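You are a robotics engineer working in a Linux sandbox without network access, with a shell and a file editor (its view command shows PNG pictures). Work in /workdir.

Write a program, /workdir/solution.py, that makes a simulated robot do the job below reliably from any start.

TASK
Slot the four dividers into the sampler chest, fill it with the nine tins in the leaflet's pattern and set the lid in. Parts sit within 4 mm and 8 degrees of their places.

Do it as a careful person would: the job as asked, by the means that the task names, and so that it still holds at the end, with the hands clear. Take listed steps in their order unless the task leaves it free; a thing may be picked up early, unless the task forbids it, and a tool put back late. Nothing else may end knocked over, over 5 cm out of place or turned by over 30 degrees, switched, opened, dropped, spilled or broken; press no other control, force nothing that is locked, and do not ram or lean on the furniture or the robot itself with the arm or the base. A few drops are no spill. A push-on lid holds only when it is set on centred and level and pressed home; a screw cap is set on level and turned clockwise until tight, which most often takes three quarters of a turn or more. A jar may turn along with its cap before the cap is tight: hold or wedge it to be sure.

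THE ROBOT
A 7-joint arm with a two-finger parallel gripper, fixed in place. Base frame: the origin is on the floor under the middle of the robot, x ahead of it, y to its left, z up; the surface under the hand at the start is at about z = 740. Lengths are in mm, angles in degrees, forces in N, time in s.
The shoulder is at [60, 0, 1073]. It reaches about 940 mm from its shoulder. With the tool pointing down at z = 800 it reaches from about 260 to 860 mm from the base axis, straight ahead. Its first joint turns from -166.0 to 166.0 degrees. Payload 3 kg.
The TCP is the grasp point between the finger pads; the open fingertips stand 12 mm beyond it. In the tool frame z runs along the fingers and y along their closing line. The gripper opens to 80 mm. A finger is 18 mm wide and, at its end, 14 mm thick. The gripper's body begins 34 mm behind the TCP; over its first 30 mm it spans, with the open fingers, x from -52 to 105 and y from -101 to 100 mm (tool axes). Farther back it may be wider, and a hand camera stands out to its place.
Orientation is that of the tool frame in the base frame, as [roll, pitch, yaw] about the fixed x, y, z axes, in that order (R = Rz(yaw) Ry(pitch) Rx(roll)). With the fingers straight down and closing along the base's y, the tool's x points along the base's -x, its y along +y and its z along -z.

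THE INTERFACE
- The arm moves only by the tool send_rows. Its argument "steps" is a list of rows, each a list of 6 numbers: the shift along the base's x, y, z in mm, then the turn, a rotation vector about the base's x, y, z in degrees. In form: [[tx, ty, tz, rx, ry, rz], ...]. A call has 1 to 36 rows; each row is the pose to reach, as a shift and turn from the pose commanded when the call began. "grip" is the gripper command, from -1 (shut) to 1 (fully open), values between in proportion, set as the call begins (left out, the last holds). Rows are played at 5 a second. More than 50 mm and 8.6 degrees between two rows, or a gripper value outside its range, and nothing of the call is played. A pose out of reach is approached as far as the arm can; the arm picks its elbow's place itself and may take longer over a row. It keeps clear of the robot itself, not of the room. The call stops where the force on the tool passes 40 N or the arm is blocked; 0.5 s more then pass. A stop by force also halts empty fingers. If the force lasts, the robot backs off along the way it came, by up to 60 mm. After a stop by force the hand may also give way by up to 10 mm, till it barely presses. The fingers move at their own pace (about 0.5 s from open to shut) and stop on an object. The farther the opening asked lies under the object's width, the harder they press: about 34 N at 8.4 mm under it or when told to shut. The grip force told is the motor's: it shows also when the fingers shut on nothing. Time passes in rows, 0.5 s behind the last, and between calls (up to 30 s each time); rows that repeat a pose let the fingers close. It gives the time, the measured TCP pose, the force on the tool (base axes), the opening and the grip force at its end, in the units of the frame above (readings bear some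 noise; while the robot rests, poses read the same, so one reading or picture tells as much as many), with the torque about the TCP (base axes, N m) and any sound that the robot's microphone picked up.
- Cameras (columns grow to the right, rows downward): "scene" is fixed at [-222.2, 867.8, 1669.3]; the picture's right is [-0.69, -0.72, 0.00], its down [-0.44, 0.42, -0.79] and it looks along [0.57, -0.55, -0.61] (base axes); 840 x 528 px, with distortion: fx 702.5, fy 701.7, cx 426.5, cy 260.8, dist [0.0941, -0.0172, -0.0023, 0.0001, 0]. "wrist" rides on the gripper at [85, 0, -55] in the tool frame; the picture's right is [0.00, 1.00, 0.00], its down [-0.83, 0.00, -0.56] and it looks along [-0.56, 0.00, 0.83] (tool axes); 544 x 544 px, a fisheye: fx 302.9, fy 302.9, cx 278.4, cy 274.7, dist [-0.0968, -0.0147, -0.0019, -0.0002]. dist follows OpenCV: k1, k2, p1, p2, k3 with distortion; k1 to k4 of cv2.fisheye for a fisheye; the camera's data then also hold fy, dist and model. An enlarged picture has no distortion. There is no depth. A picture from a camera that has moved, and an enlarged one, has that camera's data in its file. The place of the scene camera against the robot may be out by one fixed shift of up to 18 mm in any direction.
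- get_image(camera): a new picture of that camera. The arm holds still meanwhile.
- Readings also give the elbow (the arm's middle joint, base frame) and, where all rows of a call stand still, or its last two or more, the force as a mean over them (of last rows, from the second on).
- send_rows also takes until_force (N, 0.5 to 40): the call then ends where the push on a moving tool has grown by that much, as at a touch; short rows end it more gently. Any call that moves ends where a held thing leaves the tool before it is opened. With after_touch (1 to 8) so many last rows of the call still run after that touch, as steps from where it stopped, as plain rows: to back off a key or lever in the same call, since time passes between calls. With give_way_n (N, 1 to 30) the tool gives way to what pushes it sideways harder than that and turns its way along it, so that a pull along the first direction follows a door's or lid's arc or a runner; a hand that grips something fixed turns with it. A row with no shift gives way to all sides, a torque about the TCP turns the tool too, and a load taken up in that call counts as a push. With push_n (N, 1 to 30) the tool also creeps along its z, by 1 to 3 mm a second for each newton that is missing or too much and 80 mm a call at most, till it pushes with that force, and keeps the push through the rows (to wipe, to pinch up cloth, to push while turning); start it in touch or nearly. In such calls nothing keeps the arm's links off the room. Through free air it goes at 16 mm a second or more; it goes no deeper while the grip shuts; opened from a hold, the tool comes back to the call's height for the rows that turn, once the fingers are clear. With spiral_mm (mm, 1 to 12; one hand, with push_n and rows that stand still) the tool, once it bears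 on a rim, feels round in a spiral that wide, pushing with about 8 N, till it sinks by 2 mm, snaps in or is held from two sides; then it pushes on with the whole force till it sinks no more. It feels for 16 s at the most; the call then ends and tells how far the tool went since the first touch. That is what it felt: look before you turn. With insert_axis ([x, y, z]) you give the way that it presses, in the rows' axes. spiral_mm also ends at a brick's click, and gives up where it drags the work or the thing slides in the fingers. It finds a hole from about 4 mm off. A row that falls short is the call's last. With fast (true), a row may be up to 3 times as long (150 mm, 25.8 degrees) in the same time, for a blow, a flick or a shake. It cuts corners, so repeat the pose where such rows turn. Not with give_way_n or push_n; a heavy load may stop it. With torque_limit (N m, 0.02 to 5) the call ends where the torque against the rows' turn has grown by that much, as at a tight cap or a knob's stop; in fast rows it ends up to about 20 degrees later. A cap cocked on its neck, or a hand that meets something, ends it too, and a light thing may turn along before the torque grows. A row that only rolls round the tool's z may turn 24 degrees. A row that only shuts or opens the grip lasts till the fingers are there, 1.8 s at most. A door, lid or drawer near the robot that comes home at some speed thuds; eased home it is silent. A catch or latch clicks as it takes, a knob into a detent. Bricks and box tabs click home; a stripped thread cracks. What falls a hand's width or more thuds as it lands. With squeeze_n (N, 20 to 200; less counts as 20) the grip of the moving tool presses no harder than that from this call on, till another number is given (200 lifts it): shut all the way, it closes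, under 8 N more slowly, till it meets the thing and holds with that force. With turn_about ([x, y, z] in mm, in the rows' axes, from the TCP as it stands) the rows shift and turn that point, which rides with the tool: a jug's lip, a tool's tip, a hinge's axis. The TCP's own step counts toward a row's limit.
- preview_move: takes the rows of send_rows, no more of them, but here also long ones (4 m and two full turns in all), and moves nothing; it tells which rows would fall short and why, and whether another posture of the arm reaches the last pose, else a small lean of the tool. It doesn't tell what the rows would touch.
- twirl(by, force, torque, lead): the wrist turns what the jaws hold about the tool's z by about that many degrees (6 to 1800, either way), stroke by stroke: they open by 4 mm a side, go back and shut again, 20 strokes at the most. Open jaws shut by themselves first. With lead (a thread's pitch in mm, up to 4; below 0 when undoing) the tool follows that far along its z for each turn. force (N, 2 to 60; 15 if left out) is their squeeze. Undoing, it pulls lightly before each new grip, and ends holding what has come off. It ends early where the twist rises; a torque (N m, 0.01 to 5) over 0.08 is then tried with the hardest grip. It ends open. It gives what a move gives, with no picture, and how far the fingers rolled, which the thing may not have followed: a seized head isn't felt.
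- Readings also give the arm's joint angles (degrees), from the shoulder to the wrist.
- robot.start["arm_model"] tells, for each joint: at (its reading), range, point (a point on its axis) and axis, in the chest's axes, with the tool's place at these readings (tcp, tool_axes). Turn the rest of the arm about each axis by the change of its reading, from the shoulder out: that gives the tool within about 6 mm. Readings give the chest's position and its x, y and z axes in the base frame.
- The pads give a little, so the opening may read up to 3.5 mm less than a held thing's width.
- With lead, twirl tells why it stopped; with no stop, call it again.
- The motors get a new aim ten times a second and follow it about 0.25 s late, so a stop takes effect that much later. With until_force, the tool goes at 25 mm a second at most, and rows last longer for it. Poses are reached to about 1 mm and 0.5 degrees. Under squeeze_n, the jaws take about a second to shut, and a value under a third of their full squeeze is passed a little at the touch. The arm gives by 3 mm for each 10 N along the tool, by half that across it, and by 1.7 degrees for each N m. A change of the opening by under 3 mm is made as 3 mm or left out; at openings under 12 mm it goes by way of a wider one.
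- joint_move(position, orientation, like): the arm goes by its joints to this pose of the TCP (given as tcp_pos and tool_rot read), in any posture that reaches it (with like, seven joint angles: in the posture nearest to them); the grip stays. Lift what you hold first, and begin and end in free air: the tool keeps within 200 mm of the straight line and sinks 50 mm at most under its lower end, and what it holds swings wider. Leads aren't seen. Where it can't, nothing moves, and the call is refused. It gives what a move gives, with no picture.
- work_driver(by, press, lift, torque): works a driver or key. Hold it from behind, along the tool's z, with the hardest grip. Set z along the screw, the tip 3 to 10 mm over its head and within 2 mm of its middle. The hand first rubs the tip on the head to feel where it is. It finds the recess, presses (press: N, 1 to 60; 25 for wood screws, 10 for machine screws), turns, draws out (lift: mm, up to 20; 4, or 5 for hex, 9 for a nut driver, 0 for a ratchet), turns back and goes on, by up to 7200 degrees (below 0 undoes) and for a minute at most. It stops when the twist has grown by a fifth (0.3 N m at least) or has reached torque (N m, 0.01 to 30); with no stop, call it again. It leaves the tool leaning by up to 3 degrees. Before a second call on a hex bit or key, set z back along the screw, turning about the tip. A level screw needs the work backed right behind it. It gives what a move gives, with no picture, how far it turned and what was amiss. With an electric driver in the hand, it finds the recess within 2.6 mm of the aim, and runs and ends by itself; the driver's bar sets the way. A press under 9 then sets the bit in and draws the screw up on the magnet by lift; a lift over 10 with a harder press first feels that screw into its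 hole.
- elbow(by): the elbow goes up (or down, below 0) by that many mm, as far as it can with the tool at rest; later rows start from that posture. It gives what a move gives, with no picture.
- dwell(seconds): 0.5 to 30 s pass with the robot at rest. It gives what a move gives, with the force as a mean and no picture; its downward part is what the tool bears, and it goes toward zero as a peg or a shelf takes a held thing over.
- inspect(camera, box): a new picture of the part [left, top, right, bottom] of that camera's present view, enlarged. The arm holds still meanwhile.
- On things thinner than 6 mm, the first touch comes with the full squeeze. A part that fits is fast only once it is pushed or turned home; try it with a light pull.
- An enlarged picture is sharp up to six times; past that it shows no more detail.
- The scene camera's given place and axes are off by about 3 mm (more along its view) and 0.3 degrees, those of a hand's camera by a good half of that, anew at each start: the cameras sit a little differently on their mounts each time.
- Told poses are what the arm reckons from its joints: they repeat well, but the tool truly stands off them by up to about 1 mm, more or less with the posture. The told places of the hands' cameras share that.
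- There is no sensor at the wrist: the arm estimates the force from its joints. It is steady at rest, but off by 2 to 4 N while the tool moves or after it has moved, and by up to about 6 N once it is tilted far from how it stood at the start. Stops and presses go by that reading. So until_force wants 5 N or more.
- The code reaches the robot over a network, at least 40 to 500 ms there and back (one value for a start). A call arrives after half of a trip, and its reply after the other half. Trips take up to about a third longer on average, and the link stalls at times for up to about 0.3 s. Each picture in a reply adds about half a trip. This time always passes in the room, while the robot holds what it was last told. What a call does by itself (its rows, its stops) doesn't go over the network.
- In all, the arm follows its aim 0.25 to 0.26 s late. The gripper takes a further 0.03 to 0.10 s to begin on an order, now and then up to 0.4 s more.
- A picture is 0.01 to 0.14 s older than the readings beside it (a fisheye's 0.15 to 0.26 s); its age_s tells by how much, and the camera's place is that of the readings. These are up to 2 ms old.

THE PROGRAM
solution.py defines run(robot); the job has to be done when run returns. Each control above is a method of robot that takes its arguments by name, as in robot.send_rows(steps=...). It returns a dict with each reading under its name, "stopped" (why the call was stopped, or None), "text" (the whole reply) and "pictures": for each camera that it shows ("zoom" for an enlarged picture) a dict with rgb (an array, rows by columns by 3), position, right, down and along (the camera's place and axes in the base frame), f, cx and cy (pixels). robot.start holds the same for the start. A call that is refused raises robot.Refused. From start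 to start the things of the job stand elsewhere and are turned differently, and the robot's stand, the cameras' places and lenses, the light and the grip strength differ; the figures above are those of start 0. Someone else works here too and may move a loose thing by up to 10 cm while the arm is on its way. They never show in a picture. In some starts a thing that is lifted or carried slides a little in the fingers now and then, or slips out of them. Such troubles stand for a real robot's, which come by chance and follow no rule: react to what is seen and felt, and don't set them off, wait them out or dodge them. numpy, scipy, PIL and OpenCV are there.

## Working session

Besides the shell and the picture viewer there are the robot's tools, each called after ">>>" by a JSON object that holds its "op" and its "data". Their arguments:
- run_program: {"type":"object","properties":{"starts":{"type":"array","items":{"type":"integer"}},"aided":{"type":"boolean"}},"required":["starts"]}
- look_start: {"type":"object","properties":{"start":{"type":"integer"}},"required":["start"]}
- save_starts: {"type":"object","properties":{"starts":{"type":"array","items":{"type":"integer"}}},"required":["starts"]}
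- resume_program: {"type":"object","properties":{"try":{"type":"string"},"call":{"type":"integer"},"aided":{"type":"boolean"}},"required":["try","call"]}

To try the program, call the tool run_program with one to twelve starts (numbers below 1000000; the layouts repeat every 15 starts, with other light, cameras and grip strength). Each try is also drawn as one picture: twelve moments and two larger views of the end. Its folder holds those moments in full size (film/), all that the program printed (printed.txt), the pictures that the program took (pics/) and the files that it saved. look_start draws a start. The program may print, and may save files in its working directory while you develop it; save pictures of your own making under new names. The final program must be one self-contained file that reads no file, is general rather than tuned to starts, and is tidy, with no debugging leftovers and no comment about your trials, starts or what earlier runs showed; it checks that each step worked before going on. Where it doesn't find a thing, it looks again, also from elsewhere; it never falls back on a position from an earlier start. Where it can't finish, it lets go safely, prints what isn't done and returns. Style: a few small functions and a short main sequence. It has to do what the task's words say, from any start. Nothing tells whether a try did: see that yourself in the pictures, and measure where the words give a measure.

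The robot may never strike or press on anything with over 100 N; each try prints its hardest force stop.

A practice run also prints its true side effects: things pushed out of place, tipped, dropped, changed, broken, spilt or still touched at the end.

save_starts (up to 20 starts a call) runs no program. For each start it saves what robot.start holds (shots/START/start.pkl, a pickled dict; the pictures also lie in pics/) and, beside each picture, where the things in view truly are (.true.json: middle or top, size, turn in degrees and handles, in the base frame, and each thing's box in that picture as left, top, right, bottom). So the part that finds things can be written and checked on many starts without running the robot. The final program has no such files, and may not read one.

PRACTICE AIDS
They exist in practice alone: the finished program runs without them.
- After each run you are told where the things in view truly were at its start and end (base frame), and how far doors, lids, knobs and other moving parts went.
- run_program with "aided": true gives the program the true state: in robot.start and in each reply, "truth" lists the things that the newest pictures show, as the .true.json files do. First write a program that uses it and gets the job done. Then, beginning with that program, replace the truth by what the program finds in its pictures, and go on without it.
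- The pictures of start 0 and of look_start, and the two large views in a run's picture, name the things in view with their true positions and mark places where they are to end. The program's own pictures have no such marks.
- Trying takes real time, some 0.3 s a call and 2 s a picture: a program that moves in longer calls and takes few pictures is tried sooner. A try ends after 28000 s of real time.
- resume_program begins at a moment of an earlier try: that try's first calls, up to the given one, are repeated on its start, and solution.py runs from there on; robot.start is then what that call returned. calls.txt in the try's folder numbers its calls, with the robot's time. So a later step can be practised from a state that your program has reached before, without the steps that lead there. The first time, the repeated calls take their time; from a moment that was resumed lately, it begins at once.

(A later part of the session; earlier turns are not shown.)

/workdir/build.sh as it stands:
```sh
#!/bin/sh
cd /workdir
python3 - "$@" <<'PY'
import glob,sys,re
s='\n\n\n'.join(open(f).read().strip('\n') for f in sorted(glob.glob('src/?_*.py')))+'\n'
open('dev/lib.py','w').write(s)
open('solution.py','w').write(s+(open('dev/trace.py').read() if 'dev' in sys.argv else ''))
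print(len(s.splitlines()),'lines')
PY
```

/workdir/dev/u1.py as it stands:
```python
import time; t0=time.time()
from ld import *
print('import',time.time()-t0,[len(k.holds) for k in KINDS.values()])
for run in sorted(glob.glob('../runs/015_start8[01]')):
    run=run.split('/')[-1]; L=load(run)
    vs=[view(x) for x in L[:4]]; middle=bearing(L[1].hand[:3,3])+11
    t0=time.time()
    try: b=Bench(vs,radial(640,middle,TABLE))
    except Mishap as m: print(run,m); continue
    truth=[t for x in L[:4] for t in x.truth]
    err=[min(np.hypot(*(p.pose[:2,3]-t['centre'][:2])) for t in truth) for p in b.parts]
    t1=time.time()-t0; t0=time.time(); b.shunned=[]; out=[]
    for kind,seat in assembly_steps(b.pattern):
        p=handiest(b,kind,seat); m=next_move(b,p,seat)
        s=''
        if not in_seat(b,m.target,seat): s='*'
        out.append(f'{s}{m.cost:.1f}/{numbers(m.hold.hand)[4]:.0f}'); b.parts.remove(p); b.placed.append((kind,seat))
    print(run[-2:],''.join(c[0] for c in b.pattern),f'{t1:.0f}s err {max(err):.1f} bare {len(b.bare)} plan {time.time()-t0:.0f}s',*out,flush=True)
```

```bash
cd /workdir; cat src/a_geometry.py src/c_arm.py
```

```text
"""Assembles the tea sampler chest: four dividers, nine tins in the leaflet's pattern, the lid.

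Poses are 4x4 matrices in the base frame (mm, degrees). A part's frame lies in the middle of its
foot, x along its length and z up. The hand's frame lies at the TCP, with z back along the
fingers, y along their closing line and x pointing away from the hand camera.
Shapes are arrays of boxes, each given by its lowest and its highest corner.
"""
import contextlib
import itertools
from dataclasses import dataclass, field

import cv2
import numpy as np
from scipy import fft, ndimage, spatial
from scipy.spatial.transform import Rotation

TABLE = 740.0
SHOULDER = np.array([60.0, 0.0, 1073.0])

CHEST = (184.3, 154.3, 72.0)
CHEST_WALL, CHEST_FLOOR, CHEST_LEDGE = 5.0, 5.0, 66.0
CELL_PITCH = (56.5, 46.5)
TIN = (50.0, 40.0, 58.0)
LONG, SHORT = (173.0, 3.0, 52.0), (143.0, 3.0, 52.0)
RACK, RACK_FLOOR = (120.0, 150.0, 22.0), 8.0
LID, KNOB = (173.0, 143.0, 4.0), (25.0, 25.0, 30.0)
SHEET, SHEET_LEAN = (423.0, 303.0), 30.0

CHANCE = np.random.default_rng(0)


class Mishap(Exception):
    """A step did not go as planned; the text says what was seen or felt."""


# ---------------------------------------------------------------- poses and shapes

def pose(x=0.0, y=0.0, z=0.0, yaw=0.0, pitch=0.0, roll=0.0):
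    T = np.eye(4)
    T[:3, :3] = Rotation.from_euler("ZXY", [yaw, roll, pitch], degrees=True).as_matrix()
    T[:3, 3] = x, y, z
    return T


def pivoted(turns, pivots, places):
    """Many poses: each has its turn and brings its pivot point to its place."""
    poses = np.tile(np.eye(4), (len(turns), 1, 1))
    poses[:, :3, :3], poses[:, :3, 3] = turns.as_matrix(), places - turns.apply(pivots)
    return poses


def apply(T, points):
    return np.asarray(points, float) @ T[:3, :3].T + T[:3, 3]


def between(A, B):
    """Pose B as seen from pose A."""
    return np.linalg.inv(A) @ B


def shifted(T, x=0.0, y=0.0, z=0.0):
    return T + np.outer((x, y, z, 0), (0, 0, 0, 1))


def blend(A, B, share):
    """The pose this share of the straight way from A to B."""
    D = between(A, B)
    D[:3, :3] = Rotation.from_rotvec(Rotation.from_matrix(D[:3, :3]).as_rotvec() * share).as_matrix()
    D[:3, 3] *= share
    return A @ D


def apart(A, B):
    """Distance and angle between two poses."""
    D = between(A, B)
    return np.linalg.norm(D[:3, 3]), np.degrees(Rotation.from_matrix(D[:3, :3]).magnitude())


def near(A, B, distance, angle):
    return bool(np.all(np.less(apart(A, B), (distance, angle))))


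def heading(T):
    return np.degrees(np.arctan2(T[1, 0], T[0, 0]))


def upright(T):
    return T[2, 2] > 0.997


def bearing(point):
    return np.degrees(np.arctan2(point[1] - SHOULDER[1], point[0] - SHOULDER[0]))


def radial(distance, direction, z):
    """A pose at this distance and bearing from the arm's first joint, facing outward."""
    return pose(*SHOULDER[:2], z, direction) @ pose(distance)


def lattice(xs, ys, zs):
    return np.stack(np.meshgrid(xs, ys, zs, indexing="ij"), -1).reshape(-1, 3).astype(float)


def spread(low, high, step):
    """Points that fill a box, at most a step apart."""
    return lattice(*(np.linspace(a, b, int(np.ceil((b - a) / step)) + 1) for a, b in zip(low, high)))


def extent(size, margin=0.0):
    """The box of a part in its own frame."""
    x, y = size[0] / 2 + margin, size[1] / 2 + margin
    return np.array([(-x, -y, 0), (x, y, size[2])])


def gaps(T, shape, points):
    """How far each point lies outside a shape that stands at T."""
    local = T[:3, :3].T @ (np.reshape(points, (-1, 3)) - T[:3, 3]).T
    outside = local - np.clip(local, shape[:, 0, :, None], shape[:, 1, :, None])
    return np.sqrt((outside ** 2).sum(1).min(0))


def lowest(T, shape):
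    return T[2, 3] + (shape * T[2, :3]).min(1).sum(1).min()


def above(T, shape, height):
    """T moved up or down until the shape's lowest corner is at this height."""
    return shifted(T, z=height - lowest(T, shape))


def upper_side(T, shape):
    """Points on those faces of a shape that look upward."""
    points = apply(T, np.concatenate([spread(*box, 9) for box in shape]))
    return points[gaps(T, shape, points + [0, 0, 1]) > 0.3]


def clearance(T, shape, obstacles):
    """Least distance from a shape to the obstacle points and to the table."""
    return gaps(T, shape, obstacles).min(initial=lowest(T, shape) - TABLE)
# ---------------------------------------------------------------- the hand's shape and reach

UPPER_ARM, FOREARM, TWISTS = 326.6, 392.8, (-95, 185)
BODY_BOXES = np.array([[(-34, -101, 34), (52, 101, 130)],
                       [(-105, -25, 34), (-34, 25, 100)],
                       [(-70, -70, 130), (70, 70, 300)]])


def finger_boxes(gap, stroke=0):
    """The fingers at an opening, with the room that each sweeps as it opens by a stroke."""
    y = gap / 2
    one = np.array([[(-9, y, -12), (9, y + stroke + 14, 11)], [(-11, y + 3, 11), (11, y + stroke + 30, 34)]])
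    return np.concatenate([one, np.sort(one * [1, -1, 1], axis=1)])


def polar(T):
    """Distance, bearing and height of the TCP; twist, lean and roll of the hand."""
    yaw, roll, pitch = Rotation.from_matrix(T[:3, :3]).as_euler("ZXY", degrees=True)
    direction = bearing(T[:3, 3])
    twist = (yaw - direction + 135) % 360 - 135
    return np.array([np.hypot(*(T[:2, 3] - SHOULDER[:2])), direction, T[2, 3], twist, pitch, roll])


def strain(T):
    """How hard a pose of the hand is for the arm: 0 when easy, over 1 when out of reach."""
    inward = (SHOULDER - T[:3, 3]) @ T[:3, :2]
    wrist = apply(T, (*88 * inward / np.hypot(*inward), 207)) - SHOULDER
    stretch, outward = np.linalg.norm(wrist), wrist[:2] / np.hypot(*wrist[:2])
    spanned = np.clip((stretch ** 2 + FOREARM ** 2 - UPPER_ARM ** 2) / (2 * stretch * FOREARM), -1, 1)
    slope = np.arccos(spanned) - np.arcsin(wrist[2] / stretch) + 0.21
    x, y = np.r_[np.cos(slope) * outward, -np.sin(slope)] @ T[:3, :2]
    bend = np.r_[np.sin(slope) * outward, np.cos(slope)] @ T[:3, 2]
    twist = (135 - np.degrees(np.arctan2(y, x))) % 360 - 135
    return max(0, (stretch - 680) / 32, (360 - stretch) / 80, (abs(twist - 45) - 125) / 27, (0.3 - bend) / 0.18)


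def sweep(A, B, bulge):
    """Rows from A to B round the arm's first joint, bulging inward and upward by so much."""
    a, b = polar(A), polar(B)

    def rows(count):
        shares = np.linspace(0, 1, count + 1)[:, None]
        way = a + shares * (b - a) + np.sin(np.pi * shares) * [-bulge[0], 0, bulge[1], 0, 0, 0]
        return [radial(*p[:3]) @ pose(0, 0, 0, *p[3:]) for p in way]

    steps = [np.divide(apart(P, Q), (36, 7.5)).max() for P, Q in itertools.pairwise(rows(12))]
    return rows(int(max(steps) * 12) + 1)[1:]


# ---------------------------------------------------------------- the arm

class Arm:
    """Moves the hand and takes its pictures; load is the part held, hold the hand's pose on it."""

    def __init__(self, robot):
        self.robot, self.mount, self.load, self.hold = robot, np.eye(4), None, None
        self.note(robot.start)
        self.aim = self.hand
        self.finder = View(robot.start["pictures"]["wrist"], self.hand, self.mount)

    def note(self, reply):
        tool = Rotation.from_euler("xyz", [reply["tool_rot"]], degrees=True)
        self.hand = pivoted(tool, np.zeros(3), reply["tcp_pos"])[0] @ pose(pitch=180)
        self.gap = reply["finger_gap"]

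    def play(self, poses, **options):
        """Goes through the poses; tells whether it came to the last one."""
        for first in range(0, len(poses), 36):
            batch, gap = poses[first:first + 36], self.gap
            turns = Rotation.from_matrix([P[:3, :3] @ self.aim[:3, :3].T for P in batch])
            rows = np.c_[[P[:3, 3] - self.aim[:3, 3] for P in batch], turns.as_rotvec(degrees=True)]
            reply = self.robot.send_rows(steps=rows.tolist(), **options)
            self.note(reply)
            arrived = not reply["stopped"] and near(self.hand, batch[-1], 4, 3)
            steady = arrived and near(self.hand, batch[-1], 1.3, 0.7)
            self.aim = blend(batch[-1], self.hand, 0.2) if steady else self.hand
            if self.load and (self.gap < max(gap / 2, 1) or "left the tool" in str(reply["stopped"])):
                self.unload()
                raise Mishap("it left the fingers")
            if not arrived:
                return False
        return True

    def slide(self, T, step=15.0, **options):
        """Goes straight to T; tells whether it got there."""
        count = int(np.divide(apart(self.aim, T), (step, 5)).max()) + 1
        return self.play([blend(self.aim, T, (k + 1) / count) for k in range(count)], **options)

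    def feel(self, T, step=4.0):
        """Goes slowly toward T and stops at a touch; gives how far over T it ends."""
        self.slide(T, step, until_force=10)
        return self.hand[2, 3] - T[2, 3]

    def probe(self):
        """Feels round in a small spiral for the opening under the load, and pushes it in."""
        self.play([self.aim] * 2, push_n=10, spiral_mm=4, insert_axis=[0, 0, -1])
        self.slide(shifted(self.aim, z=3))

    def grip(self, gap):
        self.play([self.aim], grip=min(gap / 40 - 1, 1))

    def shape(self):
        return np.r_[finger_boxes(self.gap), BODY_BOXES]

    def held(self):
        """The pose of the load."""
        return self.hand @ np.linalg.inv(self.hold)

    def unload(self):
        self.load.pose, self.load = self.held(), None

    def over(self, T, height):
        """T moved up or down until the hand and its load just clear this height."""
        depth = lowest(T, self.shape())
        if self.load:
            depth = min(depth, lowest(T @ np.linalg.inv(self.hold), self.load.kind.shape))
        return shifted(T, z=height - depth)

    def room(self, T, obstacles):
        """Clearance of the hand and its load with the hand at T."""
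        room = clearance(T, self.shape(), obstacles)
        if self.load:
            room = min(room, clearance(T @ np.linalg.inv(self.hold), self.load.kind.shape, obstacles))
        return room

    def travel(self, T, obstacles, **options):
        """Goes to T through free air by the least detour that keeps its distance."""
        wanted = min(self.room(self.aim, obstacles), self.room(T, obstacles), 18) - 3
        for bulge in sorted(itertools.product((0, 40, 90, 150, 230), (0, 25, 70, 150)), key=sum):
            way = sweep(self.aim, T, bulge)
            if all(strain(P) < 1.1 and self.room(P, obstacles) >= wanted for P in way[:-1]):
                if self.play(way + [T], **options):
                    return
                break
        self.untangle()
        raise Mishap("the arm has no free way")

    def untangle(self):
        """Rises, and goes by the joints to a plain posture high over the table."""
        self.slide(self.over(self.aim, TABLE + 330))
        direction = bearing(self.hand[:3, 3])
        with contextlib.suppress(self.robot.Refused):
            self.note(self.robot.joint_move(position=radial(480, direction, TABLE + 400)[:3, 3].tolist(),
                                            orientation=[180, 0, direction - 180],
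                                            like=[direction, 0, 0, 110, 0, 70, 0]))
            self.aim = self.hand

    def look(self, points=None):
        """A new picture, enlarged on the points where they fill little of it."""
        self.finder.seat = self.hand @ CAMERA
        uv = self.finder.pixels(points).clip(0, 543) if points is not None else None
        if uv is not None and 8 < np.ptp(uv, axis=0).min() and np.ptp(uv, axis=0).max() < 340:
            box = np.int32([uv.min(0), uv.max(0)]).ravel().tolist()
            picture = self.robot.inspect(camera="wrist", box=box)["pictures"]["zoom"]
        else:
            picture = self.robot.get_image(camera="wrist")["pictures"]["wrist"]
        view = View(picture, self.hand, self.mount)
        for box in finger_boxes(self.gap):
            view.hide(apply(self.hand, spread(*box, 50)))
        return view
```

```bash
cd /workdir; cat src/b_vision.py
```

```text
# ---------------------------------------------------------------- pictures

CAMERA, CAMERA_TILT, FAR = pose(-85, 0, 55), 34.2, 9999


class View:
    """A picture of the hand camera.

    mount corrects the camera's told seat on the hand; depth tells how far each pixel sees freely.
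    """

    def __init__(self, picture, hand, mount):
        self.lens, self.mount, self.seat = picture, mount, hand @ CAMERA
        axes = np.array([picture["right"], picture["down"], picture["along"]]).T
        told = pose(*picture["position"])
        told[:3, :3] = Rotation.from_matrix(axes).as_matrix()
        self.optics = between(self.seat, told)
        self.tones = np.log(picture["rgb"].astype(np.float32) + 8)
        self.depth = np.zeros(self.tones.shape[:2], np.float32)
        self.depth[2:-2, 2:-2] = FAR

    def pixels(self, points):
        q = apply(np.linalg.inv(self.seat @ self.mount @ self.optics), points)
        xy = q[..., :2] / np.maximum(q[..., 2:], 1e-3)
        if self.lens.get("model") == "fisheye":
            r = np.sqrt(xy[..., :1] ** 2 + xy[..., 1:] ** 2 + 1e-12)
            angle = np.arctan(r)
            xy = xy * angle * np.polyval([*self.lens["dist"][::-1], 1], angle ** 2) / r
        return np.clip(xy * self.lens["f"] + [self.lens["cx"] - 0.5, self.lens["cy"] - 0.5], -FAR, FAR)

    def hide(self, points):
        """Marks what lies behind the hull of these points as out of sight."""
        cv2.fillConvexPoly(self.depth, cv2.convexHull(np.int32(self.pixels(points))), 0)

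    def cells(self, points):
        column, row = np.moveaxis(np.int32(self.pixels(points)).clip(0, len(self.depth) - 1), -1, 0)
        return row, column

    def distances(self, points):
        """For each pixel, the distance to a solid given as close-set points."""
        points, distances = points[self.sees(points)], np.full_like(self.depth, FAR)
        np.minimum.at(distances, self.cells(points), np.linalg.norm(points - self.seat[:3, 3], axis=1))
        return ndimage.minimum_filter(distances, int(self.lens["f"] / 100) * 2 + 1)

    def sees(self, points):
        """Which points lie in the picture, inside the lens circle and behind nothing known."""
        local = apply(np.linalg.inv(self.seat @ pose(pitch=-CAMERA_TILT)), points)
        x, y, z = np.moveaxis(local, -1, 0)
        unhidden = np.linalg.norm(local, axis=-1) < self.depth[self.cells(points)]
        return unhidden & (np.hypot(x, y) < -1.7 * z) & (x < -0.85 * z)

    def shows(self, model):
        """Which samples of an edge model are in sight and turned to the camera."""
        sight = self.seat[:3, 3] - model[..., POINT, :]
        front, beyond = ((model[..., face, :] * sight).sum(-1) for face in (FACE, BEYOND))
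        return (front > 0.25 * np.linalg.norm(sight, axis=-1)) & (beyond <= 0) & self.sees(model[..., POINT, :])

    def sample(self, points, image=None):
        """Logarithmic RGB, or an image of the same size, at a two-dimensional array of points."""
        image, uv = self.tones if image is None else image, np.float32(self.pixels(points))
        return cv2.remap(image, uv, None, cv2.INTER_LINEAR, borderMode=cv2.BORDER_REPLICATE)


def raster(T, half_x, half_y, step):
    """A grid of points in the plane of T."""
    x, y = np.meshgrid(np.arange(-half_x, half_x, step), np.arange(-half_y, half_y, step))
    return apply(T, np.stack([x, y, 0 * x], -1))


def table_tone(views):
    """The table's colour, which all other colours are judged against."""
    tones = np.concatenate([view.tones[60:340:3, 100:440:3].reshape(-1, 3) for view in views])
    greenness = tones[:, 1] - (tones[:, 0] + tones[:, 2]) / 2
    return np.median(tones[greenness > np.percentile(greenness, 70)], axis=0)


def has_colour(tones, table, colour):
    red, green, blue = np.moveaxis(tones - table, -1, 0)
    warm, cool = red - green, blue - green
    return {"red": (warm > 0.62) & (cool > 0.25 - 0.65 * warm),
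            "yellow": (warm > 0.15) & (warm < 0.65) & (cool < -0.7),
            "green": (warm < -0.12) & (cool < -0.1),
            "brown": (warm > 0.3) & (cool < 0.02),
            "wood": (warm > 0.2) & (warm < 0.6) & (cool < -0.12) & (cool > -0.65),
            "gold": (warm > 0.15) & (warm < 0.6) & (cool < -0.15) & (green > 0.1),
            "table": (np.abs(warm) < 0.1) & (np.abs(cool) < 0.1),
            "white": (green > 0.3) & (warm > 0.08) & (cool > -0.05)}[colour]


def columns(views, points, colour, heights):
    """Over a raster: the share of views in which the column of these heights has the colour."""
    table, votes, count = table_tone(views), 0, 0
    for view in views:
        layers = [points + [0, 0, height] for height in heights]
        hits = np.mean([has_colour(view.sample(layer), table, colour) for layer in layers], 0)
        seen = view.sees(layers[0]) & view.sees(layers[-1])
        votes, count = votes + seen * (hits > 0.7), count + seen
    return votes / np.maximum(count, 1)


# ---------------------------------------------------------------- edge models
# A model is an array of edge samples, each of five vectors: its point, the way across the edge,
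# the normal of its face, that of the face beyond the edge (which has to be out of sight; zero for
# print), and the tint that falls off across the edge (zero where any change of colour counts).

POINT, ACROSS, FACE, BEYOND, TINT = range(5)
WOOD, PLY, GOLD = (1, 0, 0), (1.5, 0, -1), (1, 0.3, -0.6)
PAINT_TINT = {"red": (1, -1, 0), "green": (-1, 1, 0), "yellow": (1, 0, -1)}
PRINT_TINT = {"red": (0, 1, 0), "green": (1, 0, 0), "yellow": (-0.7, -0.7, 0)}


def moved(T, model):
    """The model at a pose, or at each of many poses."""
    placed = np.broadcast_to(model, T.shape[:-2] + model.shape).copy()
    placed[..., :TINT, :] = np.einsum("...ij,skj->...ski", T[..., :3, :3], model[:, :TINT], optimize=True)
    placed[..., POINT, :] += T[..., None, :3, 3]
    return placed


def edge_pair(length, width, tint, step=3.0, rim=False):
    """Two edges along x, a width apart; the tint lies between them, or outside if width < 0."""
    return np.array([[(x, side * width / 2, 0), (0, side, 0), (0, 0, 1), (0, side * rim, 0), tint]
                     for side in (-1, 1) for x in np.linspace(-length / 2, length / 2, int(length / step) + 2)])


def outline(length, width, z, tint, step=3.0, rim=False):
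    sides = edge_pair(max(abs(length) - 10, 1), width, tint, step, rim)
    ends = edge_pair(max(abs(width) - 10, 1), length, tint, step, rim)
    return np.r_[moved(pose(z=z), sides), moved(pose(z=z, yaw=90), ends)]


def ring(radius, tint):
    dash = edge_pair(0, 0.95, tint)[::2]
    return np.concatenate([moved(pose(yaw=turn) @ pose(y=radius), dash) for turn in np.arange(0, 360, 7.5)])


def side_face(size, quarter):
    """The frame in the middle of a box's side: x along it, y up and z out of it."""
    return pose(yaw=90 * quarter) @ pose(0, -size[1 - quarter % 2] / 2, size[2] / 2, roll=90)


def tin_outline(colour):
    size, paint = (48.4, 38.4, TIN[2]), PAINT_TINT[colour]
    end = outline(*size[:2], 0, paint, 1.5, rim=True)
    sides = [moved(side_face(size, quarter), outline(size[quarter % 2] - 1.5, size[2] - 1, 0, paint, 1.5, rim=True))
             for quarter in range(4)]
    return np.concatenate([moved(pose(z=size[2]), end), moved(pose(roll=180), end)] + sides)


def tin_marks(colour):
    """The rings printed on a tin's top and wide sides, and the seam of its cap."""
    ink, sides = PRINT_TINT[colour], [side_face(TIN, quarter) @ pose(z=-0.3) for quarter in range(4)]
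    return np.concatenate([moved(pose(z=TIN[2]), ring(14.72, ink))]
                          + [moved(side @ pose(y=-6.8), ring(14.1, ink)) for side in sides[::2]]
                          + [moved(side @ pose(y=14), edge_pair(26, 1.3, ink, 1)) for side in sides])


def divider_outline(size):
    side = outline(size[0], size[2], 0, PLY, rim=True)
    return np.concatenate([moved(side_face(size, quarter), side) for quarter in (0, 2)])


def divider_marks(size, notch_x, notch_y):
    """A divider's four narrow faces, and the notches in its sides."""
    top = np.r_[edge_pair(size[0] - 10, size[1], WOOD), moved(pose(yaw=90), edge_pair(1, size[0], PLY, 0.2))]
    foot, end = (edge_pair(length - 10, size[1], PLY, rim=True) for length in size[::2])
    notch = moved(pose(yaw=90), edge_pair(18, -3.6, WOOD, 1))
    return np.concatenate([moved(pose(z=size[2]), top), moved(pose(roll=180), foot)]
                          + [moved(side_face(size, quarter) @ pose(yaw=90), end) for quarter in (1, 3)]
                          + [moved(side_face(size, quarter) @ pose(x, notch_y), notch)
                             for quarter in (0, 2) for x in (-notch_x, notch_x)])


def ends_of(model):
    """The few samples that tell where a long, thin model lies along its x."""
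    return model[np.abs(model[:, ACROSS, 0]) > 0.5]


CHEST_RIM = outline(*CHEST, WOOD, rim=True)
CHEST_BAND = np.r_[CHEST_RIM, outline(10 - CHEST[0], 10 - CHEST[1], CHEST[2], WOOD)]
RACK_RIM = outline(*RACK, (1, -1, 0), rim=True)
LID_FRAME = np.r_[outline(170.3, 140.3, LID[2], GOLD), outline(-160.6, -130.6, LID[2], GOLD)]
SHEET_FACE = pose(roll=90 - SHEET_LEAN) @ pose(y=SHEET[1] / 2)
SHEET_BORDER = moved(SHEET_FACE, outline(*SHEET, 0, (0.4, 0.2, 0.4), step=6))


# ---------------------------------------------------------------- matching and fitting

def slope_field(views, points, tint):
    """Direction of the tint's fall over a raster as complex numbers, averaged over the views."""
    total, count = 0, 1e-3
    for view in views:
        tone = cv2.GaussianBlur(view.sample(points) @ np.float32(tint), (0, 0), 0.8)
        dy, dx = np.gradient(-tone)
        seen = ndimage.binary_erosion(view.sees(points), iterations=2)
        total = total + seen * (dx + 1j * dy) / (np.hypot(dx, dy) + 0.03)
        count = count + seen
    return total / np.maximum(count, 1)


def match(views, model, T, half_x, half_y, step, yaws=(0,)):
    """Searches the plane of T for a flat model; gives the best pose and its score (0 to 1)."""
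    size = np.linalg.norm(model[:, POINT, :2], axis=1).max() + 2 * step
    points = raster(T @ pose(z=model[0, POINT, 2]), half_x + size, half_y + size, step)
    shape = [fft.next_fast_len(n) for n in points.shape[:2]]
    tints, kinds = np.unique(model[:, TINT], axis=0, return_inverse=True)
    fields = fft.fft2(np.complex64([slope_field(views, points, tint) for tint in tints]), shape)
    rim, best = int(size / step), (-1.0, T)
    for yaw in yaws:
        turned = moved(pose(yaw=yaw), model)
        cells = np.round(turned[:, POINT, 1::-1] / step).astype(int)
        kernels = np.zeros_like(fields)
        np.add.at(kernels, (kinds.ravel(), *cells.T), turned[:, ACROSS] @ [1, 1j, 0])
        scores = fft.ifft2((fields * fft.fft2(kernels).conj()).sum(0)).real / len(model)
        scores = scores[rim:points.shape[0] - rim, rim:points.shape[1] - rim]
        row, column = np.unravel_index(scores.argmax(), scores.shape)
        if scores[row, column] > best[0]:
            x, y = apply(np.linalg.inv(T), points[row + rim, column + rim])[:2]
            best = float(scores[row, column]), T @ pose(x, y, 0, yaw)
    return best[1], best[0]


def fall(change, tints):
    """How much of a change of colour is a fall of the tints."""
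    return np.where(tints.any(-1), -(change * tints).sum(-1), np.linalg.norm(change, axis=-1))


def find_edges(view, model, reach):
    """Looks across each edge sample; gives the offsets and strengths of the edges there."""
    offsets = np.linspace(-reach, reach, 41)
    points = model[:, None, POINT] + offsets[:, None] * model[:, None, ACROSS]
    pixel = np.linalg.norm(np.diff(view.pixels(points[:, 19:21]), axis=1), axis=-1)
    blur = np.clip(0.9 / (np.median(pixel) + 1e-9), 1, 5)
    change = ndimage.gaussian_filter1d(view.sample(points), blur, 1, order=1, mode="nearest")
    slopes = fall(change, model[:, None, TINT])
    peak = (slopes * (1 - 0.3 * (offsets / reach) ** 2)).argmax(1).clip(1, 39)
    before, at, after = (slopes[np.arange(len(model)), peak + k] for k in (-1, 0, 1))
    fine = np.clip((after - before) / (4 * at - 2 * before - 2 * after + 1e-9), -1, 1)
    return offsets[peak] + fine * reach / 20, np.where((peak > 1) & (peak < 39), at * blur * 2.5, 0)


def edge_errors(view, model, T, reach):
    """Finds the model's edges; gives a function of the pose that tells how far off they lie."""
    placed = moved(T, model)
    shown = view.shows(placed)
    offset, strength = find_edges(view, placed, reach)
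    found = shown & (strength > 0.04)
    across, along = placed[found, ACROSS], np.cross(placed[found, ACROSS], placed[found, FACE])
    point = placed[found, POINT] + offset[found, None] * across
    uv = view.pixels(point)
    normal = (view.pixels(point + 0.1 * along) - uv) @ [[0, 1], [-1, 0]]
    normal /= np.abs(((view.pixels(point + 0.1 * across) - uv) * normal).sum(1))[:, None] * 10 + 1e-9
    return lambda P: ((view.pixels(apply(P, model[found, POINT])) - uv) * normal).sum(1), shown.sum()


def fit(views, model, T, give, reaches, about=None, mount_give=(0,) * 6):
    """Fits a pose to the edges in the views; gives it and the share of the edges that agree.

    give is how far each of the six pose numbers may plausibly be off, in the frame about.
    With mount_give the camera's seat on the hand is fitted as well.
    """
    about = T if about is None else about
    local, mount = between(about, T), views[0].mount
    scale = np.r_[give, mount_give]

    def posed(x):
        for view in views:
            view.mount = mount @ pose(*(x * scale)[6:])
        return about @ pose(*(x * scale)[:6]) @ local

    x, free = np.zeros(12), np.eye(12)[scale > 0]
    for reach in reaches:
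        measures, shown = zip(*(edge_errors(view, model, posed(x), reach) for view in views))

        def errors(x):
            P = posed(x)
            return np.concatenate([measure(P) for measure in measures]) / reach

        for _ in range(4):
            error = errors(x)
            slopes = np.array([errors(x + 0.01 * step) - error for step in free]) / 0.01
            weighted = slopes / (1 + (5 * error) ** 2)
            x -= np.linalg.solve(weighted @ slopes.T + np.eye(len(free)), weighted @ error + free @ x) @ free
    agreeing = (np.abs(errors(x)) < 1 / 3).sum()
    return posed(x), agreeing / max(sum(shown), 40)
```

```bash
cd /workdir; cat src/d_bench.py; cat dev/trace.py; cat dev/ev.py
```

```text
# ---------------------------------------------------------------- the parts

CUBE = Rotation.create_group("O")
LEANS = (0, 12, -12, 22, -22, 30, -30, 38, -38, 45, -45)


@dataclass(eq=False)
class Hold:
    """A way to hold a part: a spot on one of its faces, and the hand's pose on that spot."""
    spot: np.ndarray
    hand: np.ndarray
    width: float
    cost: float


@dataclass(eq=False)
class Kind:
    name: str
    colour: str
    shape: np.ndarray
    outline: np.ndarray
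    marks: np.ndarray
    holds: list

    def __post_init__(self):
        self.model, self.height = np.r_[self.outline, self.marks], self.shape[:, 1, 2].max()
        self.top, self.middle = self.model[self.model[:, FACE, 2] > 0.9], np.array([0, 0, self.height / 2])
        self.holds = sorted(self.holds, key=lambda hold: hold.cost)


@dataclass(eq=False)
class Part:
    """A loose part. It is lost while its pose is a guess; shunned are the grips that failed on it."""
    kind: Kind
    pose: np.ndarray
    lost: bool = False
    slid: bool = False
    shunned: list = field(default_factory=list)

    def __post_init__(self):
        self.origin = self.pose


def holds_at(spot, width, cost, shape, depths=(20, 12)):
    """Yields the holds at a spot that keep the hand's body off the part; a leaning or shallow one costs more."""
    points = np.concatenate([spread(*box, 6) for box in shape])
    for lean, depth in itertools.product(LEANS, depths):
        hand = above(pose(pitch=lean), finger_boxes(0), -depth)
        if gaps(spot @ hand, BODY_BOXES, points).min() > 3:
            yield Hold(spot, hand, width, cost + max(lean / 30, -lean / 15) + (20 - depth) / 4)


def box_holds(size):
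    """Yields the holds on all faces of a box that fit between the fingers."""
    for turn in pivoted(CUBE, np.zeros(3), (0, 0, size[2] / 2)):
        length, width, height = size @ np.abs(turn[:3, :3])
        for shift in (0, -0.326, 0.326, -0.44, 0.44) if width < 70 else ():
            yield from holds_at(turn @ pose(shift * length, 0, height / 2), width, 16 * shift ** 2 + 1 - turn[2, 2],
                                extent(size)[None], (20, 12, 4.5) if height < 5 else (20, 12))


LONG_DIVIDER, SHORT_DIVIDER = DIVIDERS = [
    Kind(name, "wood", extent(size)[None], divider_outline(size), divider_marks(size, *notch), box_holds(size))
    for name, size, notch in (("long divider", LONG, (28.25, 13)), ("short divider", SHORT, (23.25, -13)))]
TIN_HOLDS = list(box_holds(TIN))
TINS = {colour: Kind(f"{colour} tin", colour, extent(TIN)[None], tin_outline(colour), tin_marks(colour), TIN_HOLDS)
        for colour in PAINT_TINT}
LID_SHAPE = np.array([extent(LID), extent(KNOB)])
KNOB_HOLDS = [hold for turn in range(0, 360, 30) for hold in holds_at(pose(z=KNOB[2], yaw=turn), KNOB[0], 0, LID_SHAPE)]
COVER = Kind("lid", "gold", LID_SHAPE, LID_FRAME, LID_FRAME[:0], KNOB_HOLDS)

CELLS = [(column, row) for row in (1, 0, -1) for column in (-1, 0, 1)]
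RACK_SLOTS = [(kind, pose(0, y, RACK_FLOOR))
              for kind, y in ((LONG_DIVIDER, 60), (LONG_DIVIDER, 20), (SHORT_DIVIDER, -20), (SHORT_DIVIDER, -60))]
CHEST_SHAPE = np.array([extent((*CHEST[:2], CHEST_FLOOR))] + [
    np.sort(apply(side_face(CHEST, quarter), [(-x, -y, -CHEST_WALL), (x, y, 0)]), axis=0)
    for quarter in range(4) for x, y in [(CHEST[quarter % 2] / 2, CHEST[2] / 2)]])


# ---------------------------------------------------------------- finding things from above

def find_flat(views, model, area, what):
    T, score = match(views, model, area, 330, 600, 2, range(0, 180, 3))
    if score < 0.3:
        raise Mishap(f"the {what} is not to be seen")
    return fit(views, model, T, (5, 5, 0, 3, 0, 0), (5, 3))[0]


def find_leaflet(views, area):
    """The pose of the leaflet's foot: the spot where a white sheet best fills its outline."""
    table = table_tone(views)
    inside = lattice(np.linspace(-195, 195, 6), np.linspace(-135, 135, 4), [0])
    beside = lattice((-230, 230), (-135, -45, 45), [0])
    front = lattice(np.linspace(-195, 195, 6), [-20], [0])
    probes = np.r_[apply(SHEET_FACE, np.r_[inside, beside]), front]
    weights = np.r_[np.ones(len(inside)), -1.5 * np.ones(len(beside) + len(front))]
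    spots = raster(area @ pose(200), 300, 400, 20).reshape(-1, 1, 3)
    best = (-np.inf, None)
    for yaw in heading(area) - 90 + np.arange(-60, 61, 6):
        points = spots + apply(pose(yaw=yaw), probes)
        scores = sum((view.sees(points) & has_colour(view.sample(points), table, "white")) @ weights
                     for view in views)
        if scores.max() > best[0]:
            best = scores.max(), pose(*spots[scores.argmax(), 0], yaw)
    T, share = fit(views, SHEET_BORDER, best[1], (15, 15, 0, 5, 0, 0), (25, 12, 6))
    if share < 0.3:
        raise Mishap("the leaflet is not to be seen")
    return T


def read_pattern(views, leaflet):
    """The colour of each cell in the leaflet's plan of the chest from above."""
    inks = {"green": (0.1, -0.1), "red": (0.58, 0.0), "yellow": (0.35, -0.4)}
    patches = np.array([(101 + 26 * column, -105 + 21.5 * row, 0) for column, row in CELLS])
    points = apply(leaflet @ SHEET_FACE, patches[:, None] + lattice((-8, 8), (-6, 0, 6), [0]))
    tones = [view.sample(points) for view in views if view.sees(points).all()]
    if not tones:
        raise Mishap("the leaflet's plan is hidden")
    tones = np.median(np.concatenate(tones, 1), 1) - table_tone(views)
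    return [min(inks, key=lambda ink: np.hypot(*(np.subtract(inks[ink], (r - g, b - g)))))
            for r, g, b in tones]


def find_tins(views, area, kind, count):
    """The clearest tins of a kind that stand on the table."""
    points, found = raster(area, 380, 620, 3), []
    votes = ndimage.gaussian_filter(columns(views, points, kind.colour, (12, 25, 38, 50)), 3)
    peaks, last = ndimage.label((votes == ndimage.maximum_filter(votes, 25)) & (votes > 0.25))
    for peak in range(1, last + 1):
        T, score = match(views, kind.top, pose(*points[peaks == peak][0]), 26, 26, 1, range(0, 180, 6))
        if score > 0.17:
            found.append((score, Part(kind, T)))
    if len(found) < count:
        raise Mishap(f"a {kind.name} is not to be seen")
    return [part for _, part in sorted(found, key=lambda entry: -entry[0])[:count]]


def find_tall_things(views, area, known):
    """Points on the carton: brown columns that stand clear of the known things."""
    points = raster(area, 500, 700, 12)
    tall = ndimage.binary_opening(columns(views, points, "brown", (30, 60, 90, 120)) > 0.7, np.ones((3, 3)))
    for T, radius in known:
        tall &= np.linalg.norm(points - T[:3, 3], axis=-1) > radius
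    return points[tall] + [0, 0, 135]


def find_table(views, area):
    """The lines that bound the table top, as far as it is seen."""
    points = raster(area, 340, 620, 10)
    bare = ndimage.minimum_filter(ndimage.median_filter(columns(views, points, "table", [0]), 3), 7) > 0.4
    return spatial.ConvexHull(points[bare, :2]).equations


class Bench:
    """What is known of the table: the chest, the loose parts and what else is in the way."""

    def __init__(self, views, area):
        chest = find_flat(views, CHEST_BAND, area, "chest")
        self.chest = chest if chest[:3, 1] @ area[:3, 0] > 0 else chest @ pose(yaw=180)
        leaflet = find_leaflet(views, area)
        self.pattern, self.placed = read_pattern(views, leaflet), []
        dividers = np.concatenate([moved(T, kind.top) for kind, T in RACK_SLOTS])
        self.rack = match(views, ends_of(dividers), find_flat(views, dividers, area, "rack"), 25, 1, 1, (0, 180))[0]
        self.parts = [Part(kind, self.rack @ T) for kind, T in RACK_SLOTS]
        self.parts.append(Part(COVER, find_flat(views, LID_FRAME, area, "lid")))
        for colour, kind in TINS.items():
            self.parts += find_tins(views, area, kind, self.pattern.count(colour))
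        sheet = apply(leaflet @ SHEET_FACE, spread((-215, -150, 0), (215, 155, 0), 15))
        known = [(self.chest, 170), (self.rack, 160)] + [(part.pose, 60) for part in self.parts]
        self.fixtures = np.r_[sheet, find_tall_things(views, area, known)]
        self.edges, spots = find_table(views, area), raster(area, 300, 600, 10)
        self.bare = spots[self.on_table(spots, 50, (420, 790))]

    def on_table(self, points, margin, reach):
        """Which points lie over the table by this margin, and within this range of the arm's first joint."""
        inland = -(points[..., :2] @ self.edges[:, :2].T + self.edges[:, 2]).max(-1)
        distance = np.linalg.norm(points[..., :2] - SHOULDER[:2], axis=-1)
        return (inland > margin) & (distance > reach[0]) & (distance < reach[1])

    def refresh(self, views):
        """Measures anew those of the known things that the views show well; the dividers ride with the rack."""
        def refit(model, T, *others):
            fits = [fit(views, model, guess, (3, 3, 0, 2, 0, 0), (6, 3)) for guess in (T, *others)]
            found, share = max(fits, key=lambda entry: entry[1])
            return found if share > 0.5 else T

        rack = self.rack
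        self.chest, self.rack = (refit(rim, T, match(views, rim, T, 45, 45, 1.5, range(-20, 21, 2))[0])
                                 for rim, T in ((CHEST_RIM, self.chest), (RACK_RIM, rack)))
        for part in self.parts:
            if not part.lost:
                carried = self.rack @ between(rack, part.pose) if part.kind in DIVIDERS else part.pose
                part.pose = refit(part.kind.top, carried)

    def solids(self, but=None):
        """Pose, shape and colour of the chest, the rack and all parts but one."""
        return ([(self.chest, CHEST_SHAPE, "wood"), (self.rack, extent(RACK)[None], "brown")]
                + [(self.chest @ seat, kind.shape, kind.colour) for kind, seat in self.placed]
                + [(part.pose, part.kind.shape, part.kind.colour)
                   for part in self.parts if part is not but and not part.lost])

    def obstacles(self, but=None):
        return np.concatenate([upper_side(T, shape) for T, shape, _ in self.solids(but)] + [self.fixtures])

    def free_spots(self, part):
        """The roomiest spots of the table, well apart."""
        room, spots = spatial.KDTree(self.obstacles(but=part)[:, :2]).query(self.bare[:, :2])[0], []
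        while len(spots) < 5 and room.max(initial=0) > 45:
            spots.append(pose(*self.bare[room.argmax()]))
            room[np.linalg.norm(self.bare - spots[-1][:3, 3], axis=1) < 100] = 0
        return spots


# ---------------------------------------------------------------- finding a part that lies anyhow

class Search:
    """Looks for a part in any pose: it has to cover what shows its colour and is nothing known."""

    def __init__(self, views, kind, bench, table=None):
        self.views, self.kind, self.bench, self.probes = views, kind, bench, CHANCE.choice(kind.outline, 120)
        self.probes[:, POINT] -= CHANCE.uniform(1, 4 if kind is COVER else 18, (120, 1)) * self.probes[:, ACROSS]
        self.evidence, self.table = [], table_tone(views) if table is None else table
        clouds = [(apply(T, spread(*box, 3)), colour)
                  for T, shape, colour in bench.solids() for box in shape if colour != "gold"]
        alike = [cloud for cloud, colour in clouds if colour == kind.colour.replace("gold", "wood")]
        for view in views:
            unknown = view.distances(np.concatenate(alike + [np.zeros((0, 3))])) == FAR
            coloured = ndimage.grey_closing(has_colour(view.tones, self.table, kind.colour), int(view.lens["f"] / 60))
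            self.evidence.append(cv2.GaussianBlur(np.float32(np.where(coloured, unknown, -0.7)), (0, 0), 1))
            view.depth = np.minimum(view.depth, view.distances(np.concatenate([cloud for cloud, _ in clouds])) + 10)

    def support(self, points):
        """What each view says for or against the part being at these points."""
        return np.array([view.sees(points) * view.sample(points, evidence)
                         for view, evidence in zip(self.views, self.evidence)])

    def likeness(self, poses):
        probes = moved(poses, self.probes)
        sights = np.array([view.seat[:3, 3] - probes[..., POINT, :] for view in self.views])
        facing = (sights * probes[..., FACE, :]).sum(-1) / np.linalg.norm(sights, axis=-1)
        return (np.maximum(facing, 0) * self.support(probes[..., POINT, :])).sum(0).mean(1)

    def raised(self, poses):
        """The poses, lifted out of the table where they dip into it."""
        depths = (self.kind.shape[0] * poses[:, None, 2, :3]).min(1).sum(1)
        poses[:, 2, 3] = np.maximum(poses[:, 2, 3], TABLE - 1 - depths)
        return poses

    def climb(self, poses, step, keep):
        """Improves the best of the poses by random nudges; gives them, the best first."""
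        poses = poses[np.argsort(-self.likeness(poses))[:keep]]
        scores, levers = self.likeness(poses), np.linalg.norm(self.kind.shape[0, 1] * (1 - np.eye(3)), axis=1)
        for _ in range(30):
            nudges = CHANCE.normal(size=(keep, 6)) * step * CHANCE.choice([0, 0.4, 1.5], (keep, 6))
            pivots = CHANCE.choice(self.probes[:, POINT], keep)
            turns = Rotation.from_rotvec(nudges[:, 3:] / levers)
            tried = self.raised(poses @ pivoted(turns, pivots, pivots + nudges[:, :3]))
            gains = np.maximum(self.likeness(tried) - scores, 0)
            poses[gains > 0], scores = tried[gains > 0], scores + gains
        return poses[np.argsort(-scores)]

    def guesses(self, point, radius, count=10000):
        """The likeliest poses round a point that differ from each other."""
        layers = (raster(pose(*point[:2], TABLE + z), radius, radius, 4) for z in range(2, 130, 4))
        spots = np.concatenate([layer[self.support(layer).sum(0) > 1.4] for layer in layers])
        clear = spatial.KDTree(self.bench.fixtures[:, :2]).query(spots[:, :2])[0] > 15
        spots, guesses = spots[clear & self.bench.on_table(spots, -60, (300, 900))], []
        if len(spots):
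            tilts = Rotation.from_rotvec(CHANCE.normal(size=(count, 3)) * CHANCE.choice([0, 0.4], (count, 1)))
            yaws = Rotation.from_euler("z", CHANCE.uniform(0, 2 * np.pi, (count, 1)))
            turns = tilts * yaws * CUBE[CHANCE.integers(len(CUBE), size=count)]
            poses = self.raised(pivoted(turns, CHANCE.choice(self.probes[:, POINT], count), CHANCE.choice(spots, count)))
            for step, keep in ((10, 500), (5, 200), (2.5, 100)):
                poses = self.climb(poses, step, keep)
            while len(poses) and len(guesses) < 4:
                guesses.append(poses[0])
                middles = poses[:, :3, :3] @ self.kind.middle + poses[:, :3, 3]
                poses = poses[np.linalg.norm(middles - middles[0], axis=1) > 5]
        return guesses

    def best_of(self, guesses):
        """Fits each guess to the edges; gives the best pose, its share of edges and how credible it is."""
        poses, shares = map(np.array, zip(*(
            fit(self.views, self.kind.model, T, (3, 3, 3, 4, 4, 4), (6, 3), about=T @ pose(*self.kind.middle))
            for T in guesses)))
        probes = moved(poses, self.probes)[..., POINT, :]
        taken = np.min([gaps(T, shape, probes) for T, shape, _ in self.bench.solids()], 0) < 1.5
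        credit = self.likeness(poses) + 0.1 - 0.3 * taken.reshape(len(poses), -1).mean(1)
        best = np.argmax(shares * np.sqrt(credit.clip(0)) * np.where(poses[:, 2, 2] < -0.9, 0.87, 1))
        return poses[best], shares[best], credit[best]

    def result(self, guesses):
        """The best of the guesses, turned over in whichever way shows the part's marks."""
        T, size = self.best_of(guesses)[0], np.ptp(self.kind.shape[0], axis=0)
        flips = pivoted(CUBE, self.kind.middle, self.kind.middle)
        return self.best_of(T @ flips[np.abs(size @ np.abs(flips[:, :3, :3]) - size).max(1) < 20])


# ======== development trace (not part of the final program)
import pickle as _pk, time as _tm, functools as _ft
np.set_printoptions(suppress=True, linewidth=200, precision=2)
_LOG, _N = [], [0]
_KNOWN = ['stopped', 'text', 'time', 'tcp_pos', 'tool_rot', 'wrist_force', 'torque', 'finger_gap', 'gripper_force', 'joint angles', 'elbow', "joints allow a turn about the tool's z of", 'chest position', 'chest axes', 'pictures', 'truth', 'mean force']
_OUT = open('trace.txt', 'w')
def _p(*a): print(*a, file=_OUT, flush=True)
class _Robot:
    def __init__(s, r): s.r = r; s.start = r.start; s.Refused = r.Refused
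    def __getattr__(s, name):
        def call(**kw):
            _N[0] += 1
            r = getattr(s.r, name)(**kw)
            if 'tcp_pos' in r:
                o = {k: v for k, v in kw.items() if k != 'steps'}
                _p(f"  #{_N[0]} t{r['time']} {len(kw.get('steps', []))}rows {o} ->", r['tcp_pos'], r['tool_rot'], 'F', r['wrist_force'], 'gap', r['finger_gap'], 'J', np.int32(r['joint angles'])[4:], (r['stopped'] or '').replace('the force on the tool changed by as much as was asked; the commanded pose now lies on the row\'s line, as far along as the tool got', 'TOUCH'), [(k, v) for k, v in r.items() if k not in _KNOWN and not k.startswith('stopped')] or '')
            else:
                _p(f"  #{_N[0]} {name}", kw.get('box', ''))
            if 'spiral_mm' in kw: _p('PROBE', r['text'][:400].replace('\n', ' | '))
            if r.get('truth'): _LOG.append(('truth', _N[0], r['truth']))
            return r
        return call
def numbers(T):
    y, r, p = Rotation.from_matrix(T[:3, :3]).as_euler("ZXY", degrees=True)
    return np.r_[T[:3, 3], y, p, r]
import warnings as _w; _w.filterwarnings('ignore', message='Gimbal')
def _show(x):
    if isinstance(x, np.ndarray) and x.shape == (4, 4): return str(numbers(x).round(2))
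    if isinstance(x, (tuple, list)) and len(x) < 4: return ' '.join(map(_show, x))
    if isinstance(x, Kind): return x.name
    if isinstance(x, Part): return x.kind.name + _show(x.pose)
    if isinstance(x, Move) and x.hold is None: return 'NOMOVE' if x.entry is None else f'DRAG cost {x.cost:.1f} entry {_show(x.entry)} to {_show(x.target)}'
    if isinstance(x, Move): return f'MOVE cost {x.cost:.1f} w{x.hold.width:.0f} open {x.opening:.0f} hold {_show(x.hold.spot @ x.hold.hand)} entry {_show(x.entry)} to {_show(x.target)}'
    if isinstance(x, (float, np.floating)): return f'{x:.2f}'
    if isinstance(x, (bool, np.bool_, int, str)) or x is None: return str(x)
    return '.'
def _wrap(name, before=False):
    f = globals()[name]
    def g(*a, **k):
        if before: _p(name, *[_show(x) for x in a if _show(x) != '.'])
        try: r = f(*a, **k)
        except Mishap as m:
            _p(' ', name, 'MISHAP', m); raise
        if not before or r is not None: _p('   ', name, '=', _show(r))
        if name == 'check_hold': _p('    hold', _show(a[0].hold))
        if name == 'calibrate': _p('    mount', _show(a[0].mount))
        if name == 'survey': _p('    pattern', r.pattern, *['\n      ' + _show(p) for p in r.parts])
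        if name in ('locate', 'find_again'): _p('    ->', _show(a[2]))
        if name == 'find_again': _LOG.append(('found', _N[0], a[2].kind.name, a[2].pose))
        return r
    globals()[name] = g
_find = find_again
def find_again(arm, bench, part, *a):
    _LOG.append(('lost', _N[0], part.kind.name, part.pose, bench.solids(but=part), a, _pk.dumps((bench.chest, bench.rack, [(k.name, s) for k, s in bench.placed], [(p.kind.name, p.pose) for p in bench.parts if p is not part], bench.fixtures, bench.bare))))
    return _find(arm, bench, part, *a)
for _n in ('fit',): _wrap(_n)
for _n in ('survey', 'calibrate', 'install', 'locate', 'find_again', 'pick_up', 'lower_into', 'press_home', 'check_hold', 'track_chest', 'set_down', 'put_aside', 'drag'): _wrap(_n, True)
_best = Search.best_of
def _best2(s, g):
    r = _best(s, g); _p('    best_of', len(g), '=', _show(r)); return r
Search.best_of = _best2
_unt = Arm.untangle
def _unt2(s):
    _p('UNTANGLE'); return _unt(s)
Arm.untangle = _unt2
_match = match
def match(*a, **k):
    r = _match(*a, **k)
    _p('    match =', _show(r))
    return r
_look = Arm.look
def _look2(s, *a, **k):
    v = _look(s, *a, **k)
    _LOG.append(('view', _N[0], {k: x for k, x in v.lens.items()}, s.hand, s.mount, s.gap, s.hold if s.load else None, s.load.kind.name if s.load else None))
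    return v
Arm.look = _look2
_run = run
def run(robot):
    try: _run(_Robot(robot))
    finally:
        for e in _LOG:
            if e[0] == 'view': e[2]['rgb'] = cv2.imencode('.png', e[2]['rgb'])[1]
        _pk.dump(_LOG, open('log.pkl', 'wb'))
"""ev.py run... : events of a run with the truth at each search; sheet of the searches"""
from ld import *
import re
ims=[]
def tname(n): return 'sampler tin' if 'tin' in n else 'chest lid' if n=='lid' else n
args=[a for a in sys.argv[1:] if not a.startswith('-')]; lim=int(([a[2:] for a in sys.argv if a.startswith('-n')] or [99])[0])
for run in args:
    log=pickle.load(open(f'../runs/{run}/log.pkl','rb')); L=load(run); found=[e for e in log if e[0]=='found']; k=0; print('=====',run)
    lines=open(f'../runs/{run}/trace.txt').read().split('\n'); last=''; share=0; n=0; last_call=''
    for l in lines:
        if l.startswith('  #'): n=int(l.split()[0][1:]); last_call=l if 'rows' in l else last_call
        if l.startswith('    best_of'): share=float(l.split()[-2]); like=float(l.split()[-1])
        if l.startswith('find_again'): share=0; last='f'
        elif l.startswith('    ->') and last=='f':
            _,m,name,T=found[k]; k+=1; last=''
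            if k>lim: break
            kind=KINDS[name]; c=apply(T,[0,0,kind.height/2]); vs=[x for x in L if x.n<=m][-4:]
            ts=[t for x in vs for t in x.truth or [] if t['name']==tname(name)]
            t=min(ts,key=lambda t:np.linalg.norm(c-t['centre'])) if ts else None
            print(f'#{m} FOUND {name} s{share:.2f} l{like:.2f} c',c.round(),'tilt',round(np.degrees(np.arccos(T[2,2].clip(-1,1)))),*(('| err',(c-t['centre']).round(1),'tilt',t['tilt']) if t else ()))
            ims.append(draw(view(vs[1]),kind.model,T,scale=1)); ims[-1]=cv2.resize(ims[-1],(360,360),interpolation=cv2.INTER_AREA); cv2.putText(ims[-1],f'{run[-3:]} #{m}',(5,15),0,.5,(255,255,255))
        elif l.startswith('pick_up') and ('-a' in sys.argv or 'hold [ 0. 0. 44.' not in re.sub(' +',' ',l)):
            print(f'#{n} pick',re.sub(r'\.\d*','',re.sub(' +',' ',l[l.index('MOVE')+5:])))
        elif 'MISHAP' in l and not l.startswith('  install'): print(f'#{n}',l.strip(),'|',re.sub(' +',' ',last_call[last_call.find('->'):])[:150] if 'left' not in l else '')
        elif l.startswith(('INJECT','install','drag','nudge','UNTANGLE')): print(f'#{n}',re.sub(r'\.\d*','',re.sub(' +',' ',l)))
if ims: sheet(ims[:20],5)
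```

```bash
cd /workdir; ./build.sh dev; cd dev; time python3 u1.py | tail -20
```

```text
1354 lines
import 1.0641684532165527 [1592, 1596, 2448, 2448, 2448, 220]
80 yrgryrgry 4s err 5.0 bare 3231 plan 1s 2.2/0 2.2/0 2.3/0 1.9/0 1.4/0 1.2/0 0.9/0 1.2/0 0.8/0 1.1/0 2.2/12 1.6/0 1.5/0 1.6/12
81 yrgryrgry 4s err 3.1 bare 2338 plan 2s 2.3/0 2.3/0 2.4/0 2.1/0 1.1/0 1.1/0 1.2/0 0.9/0 1.2/0 1.1/0 1.3/0 1.4/0 10.5/-22 3.1/30
real	0m13.184s
user	0m13.058s
sys	0m0.422s
```

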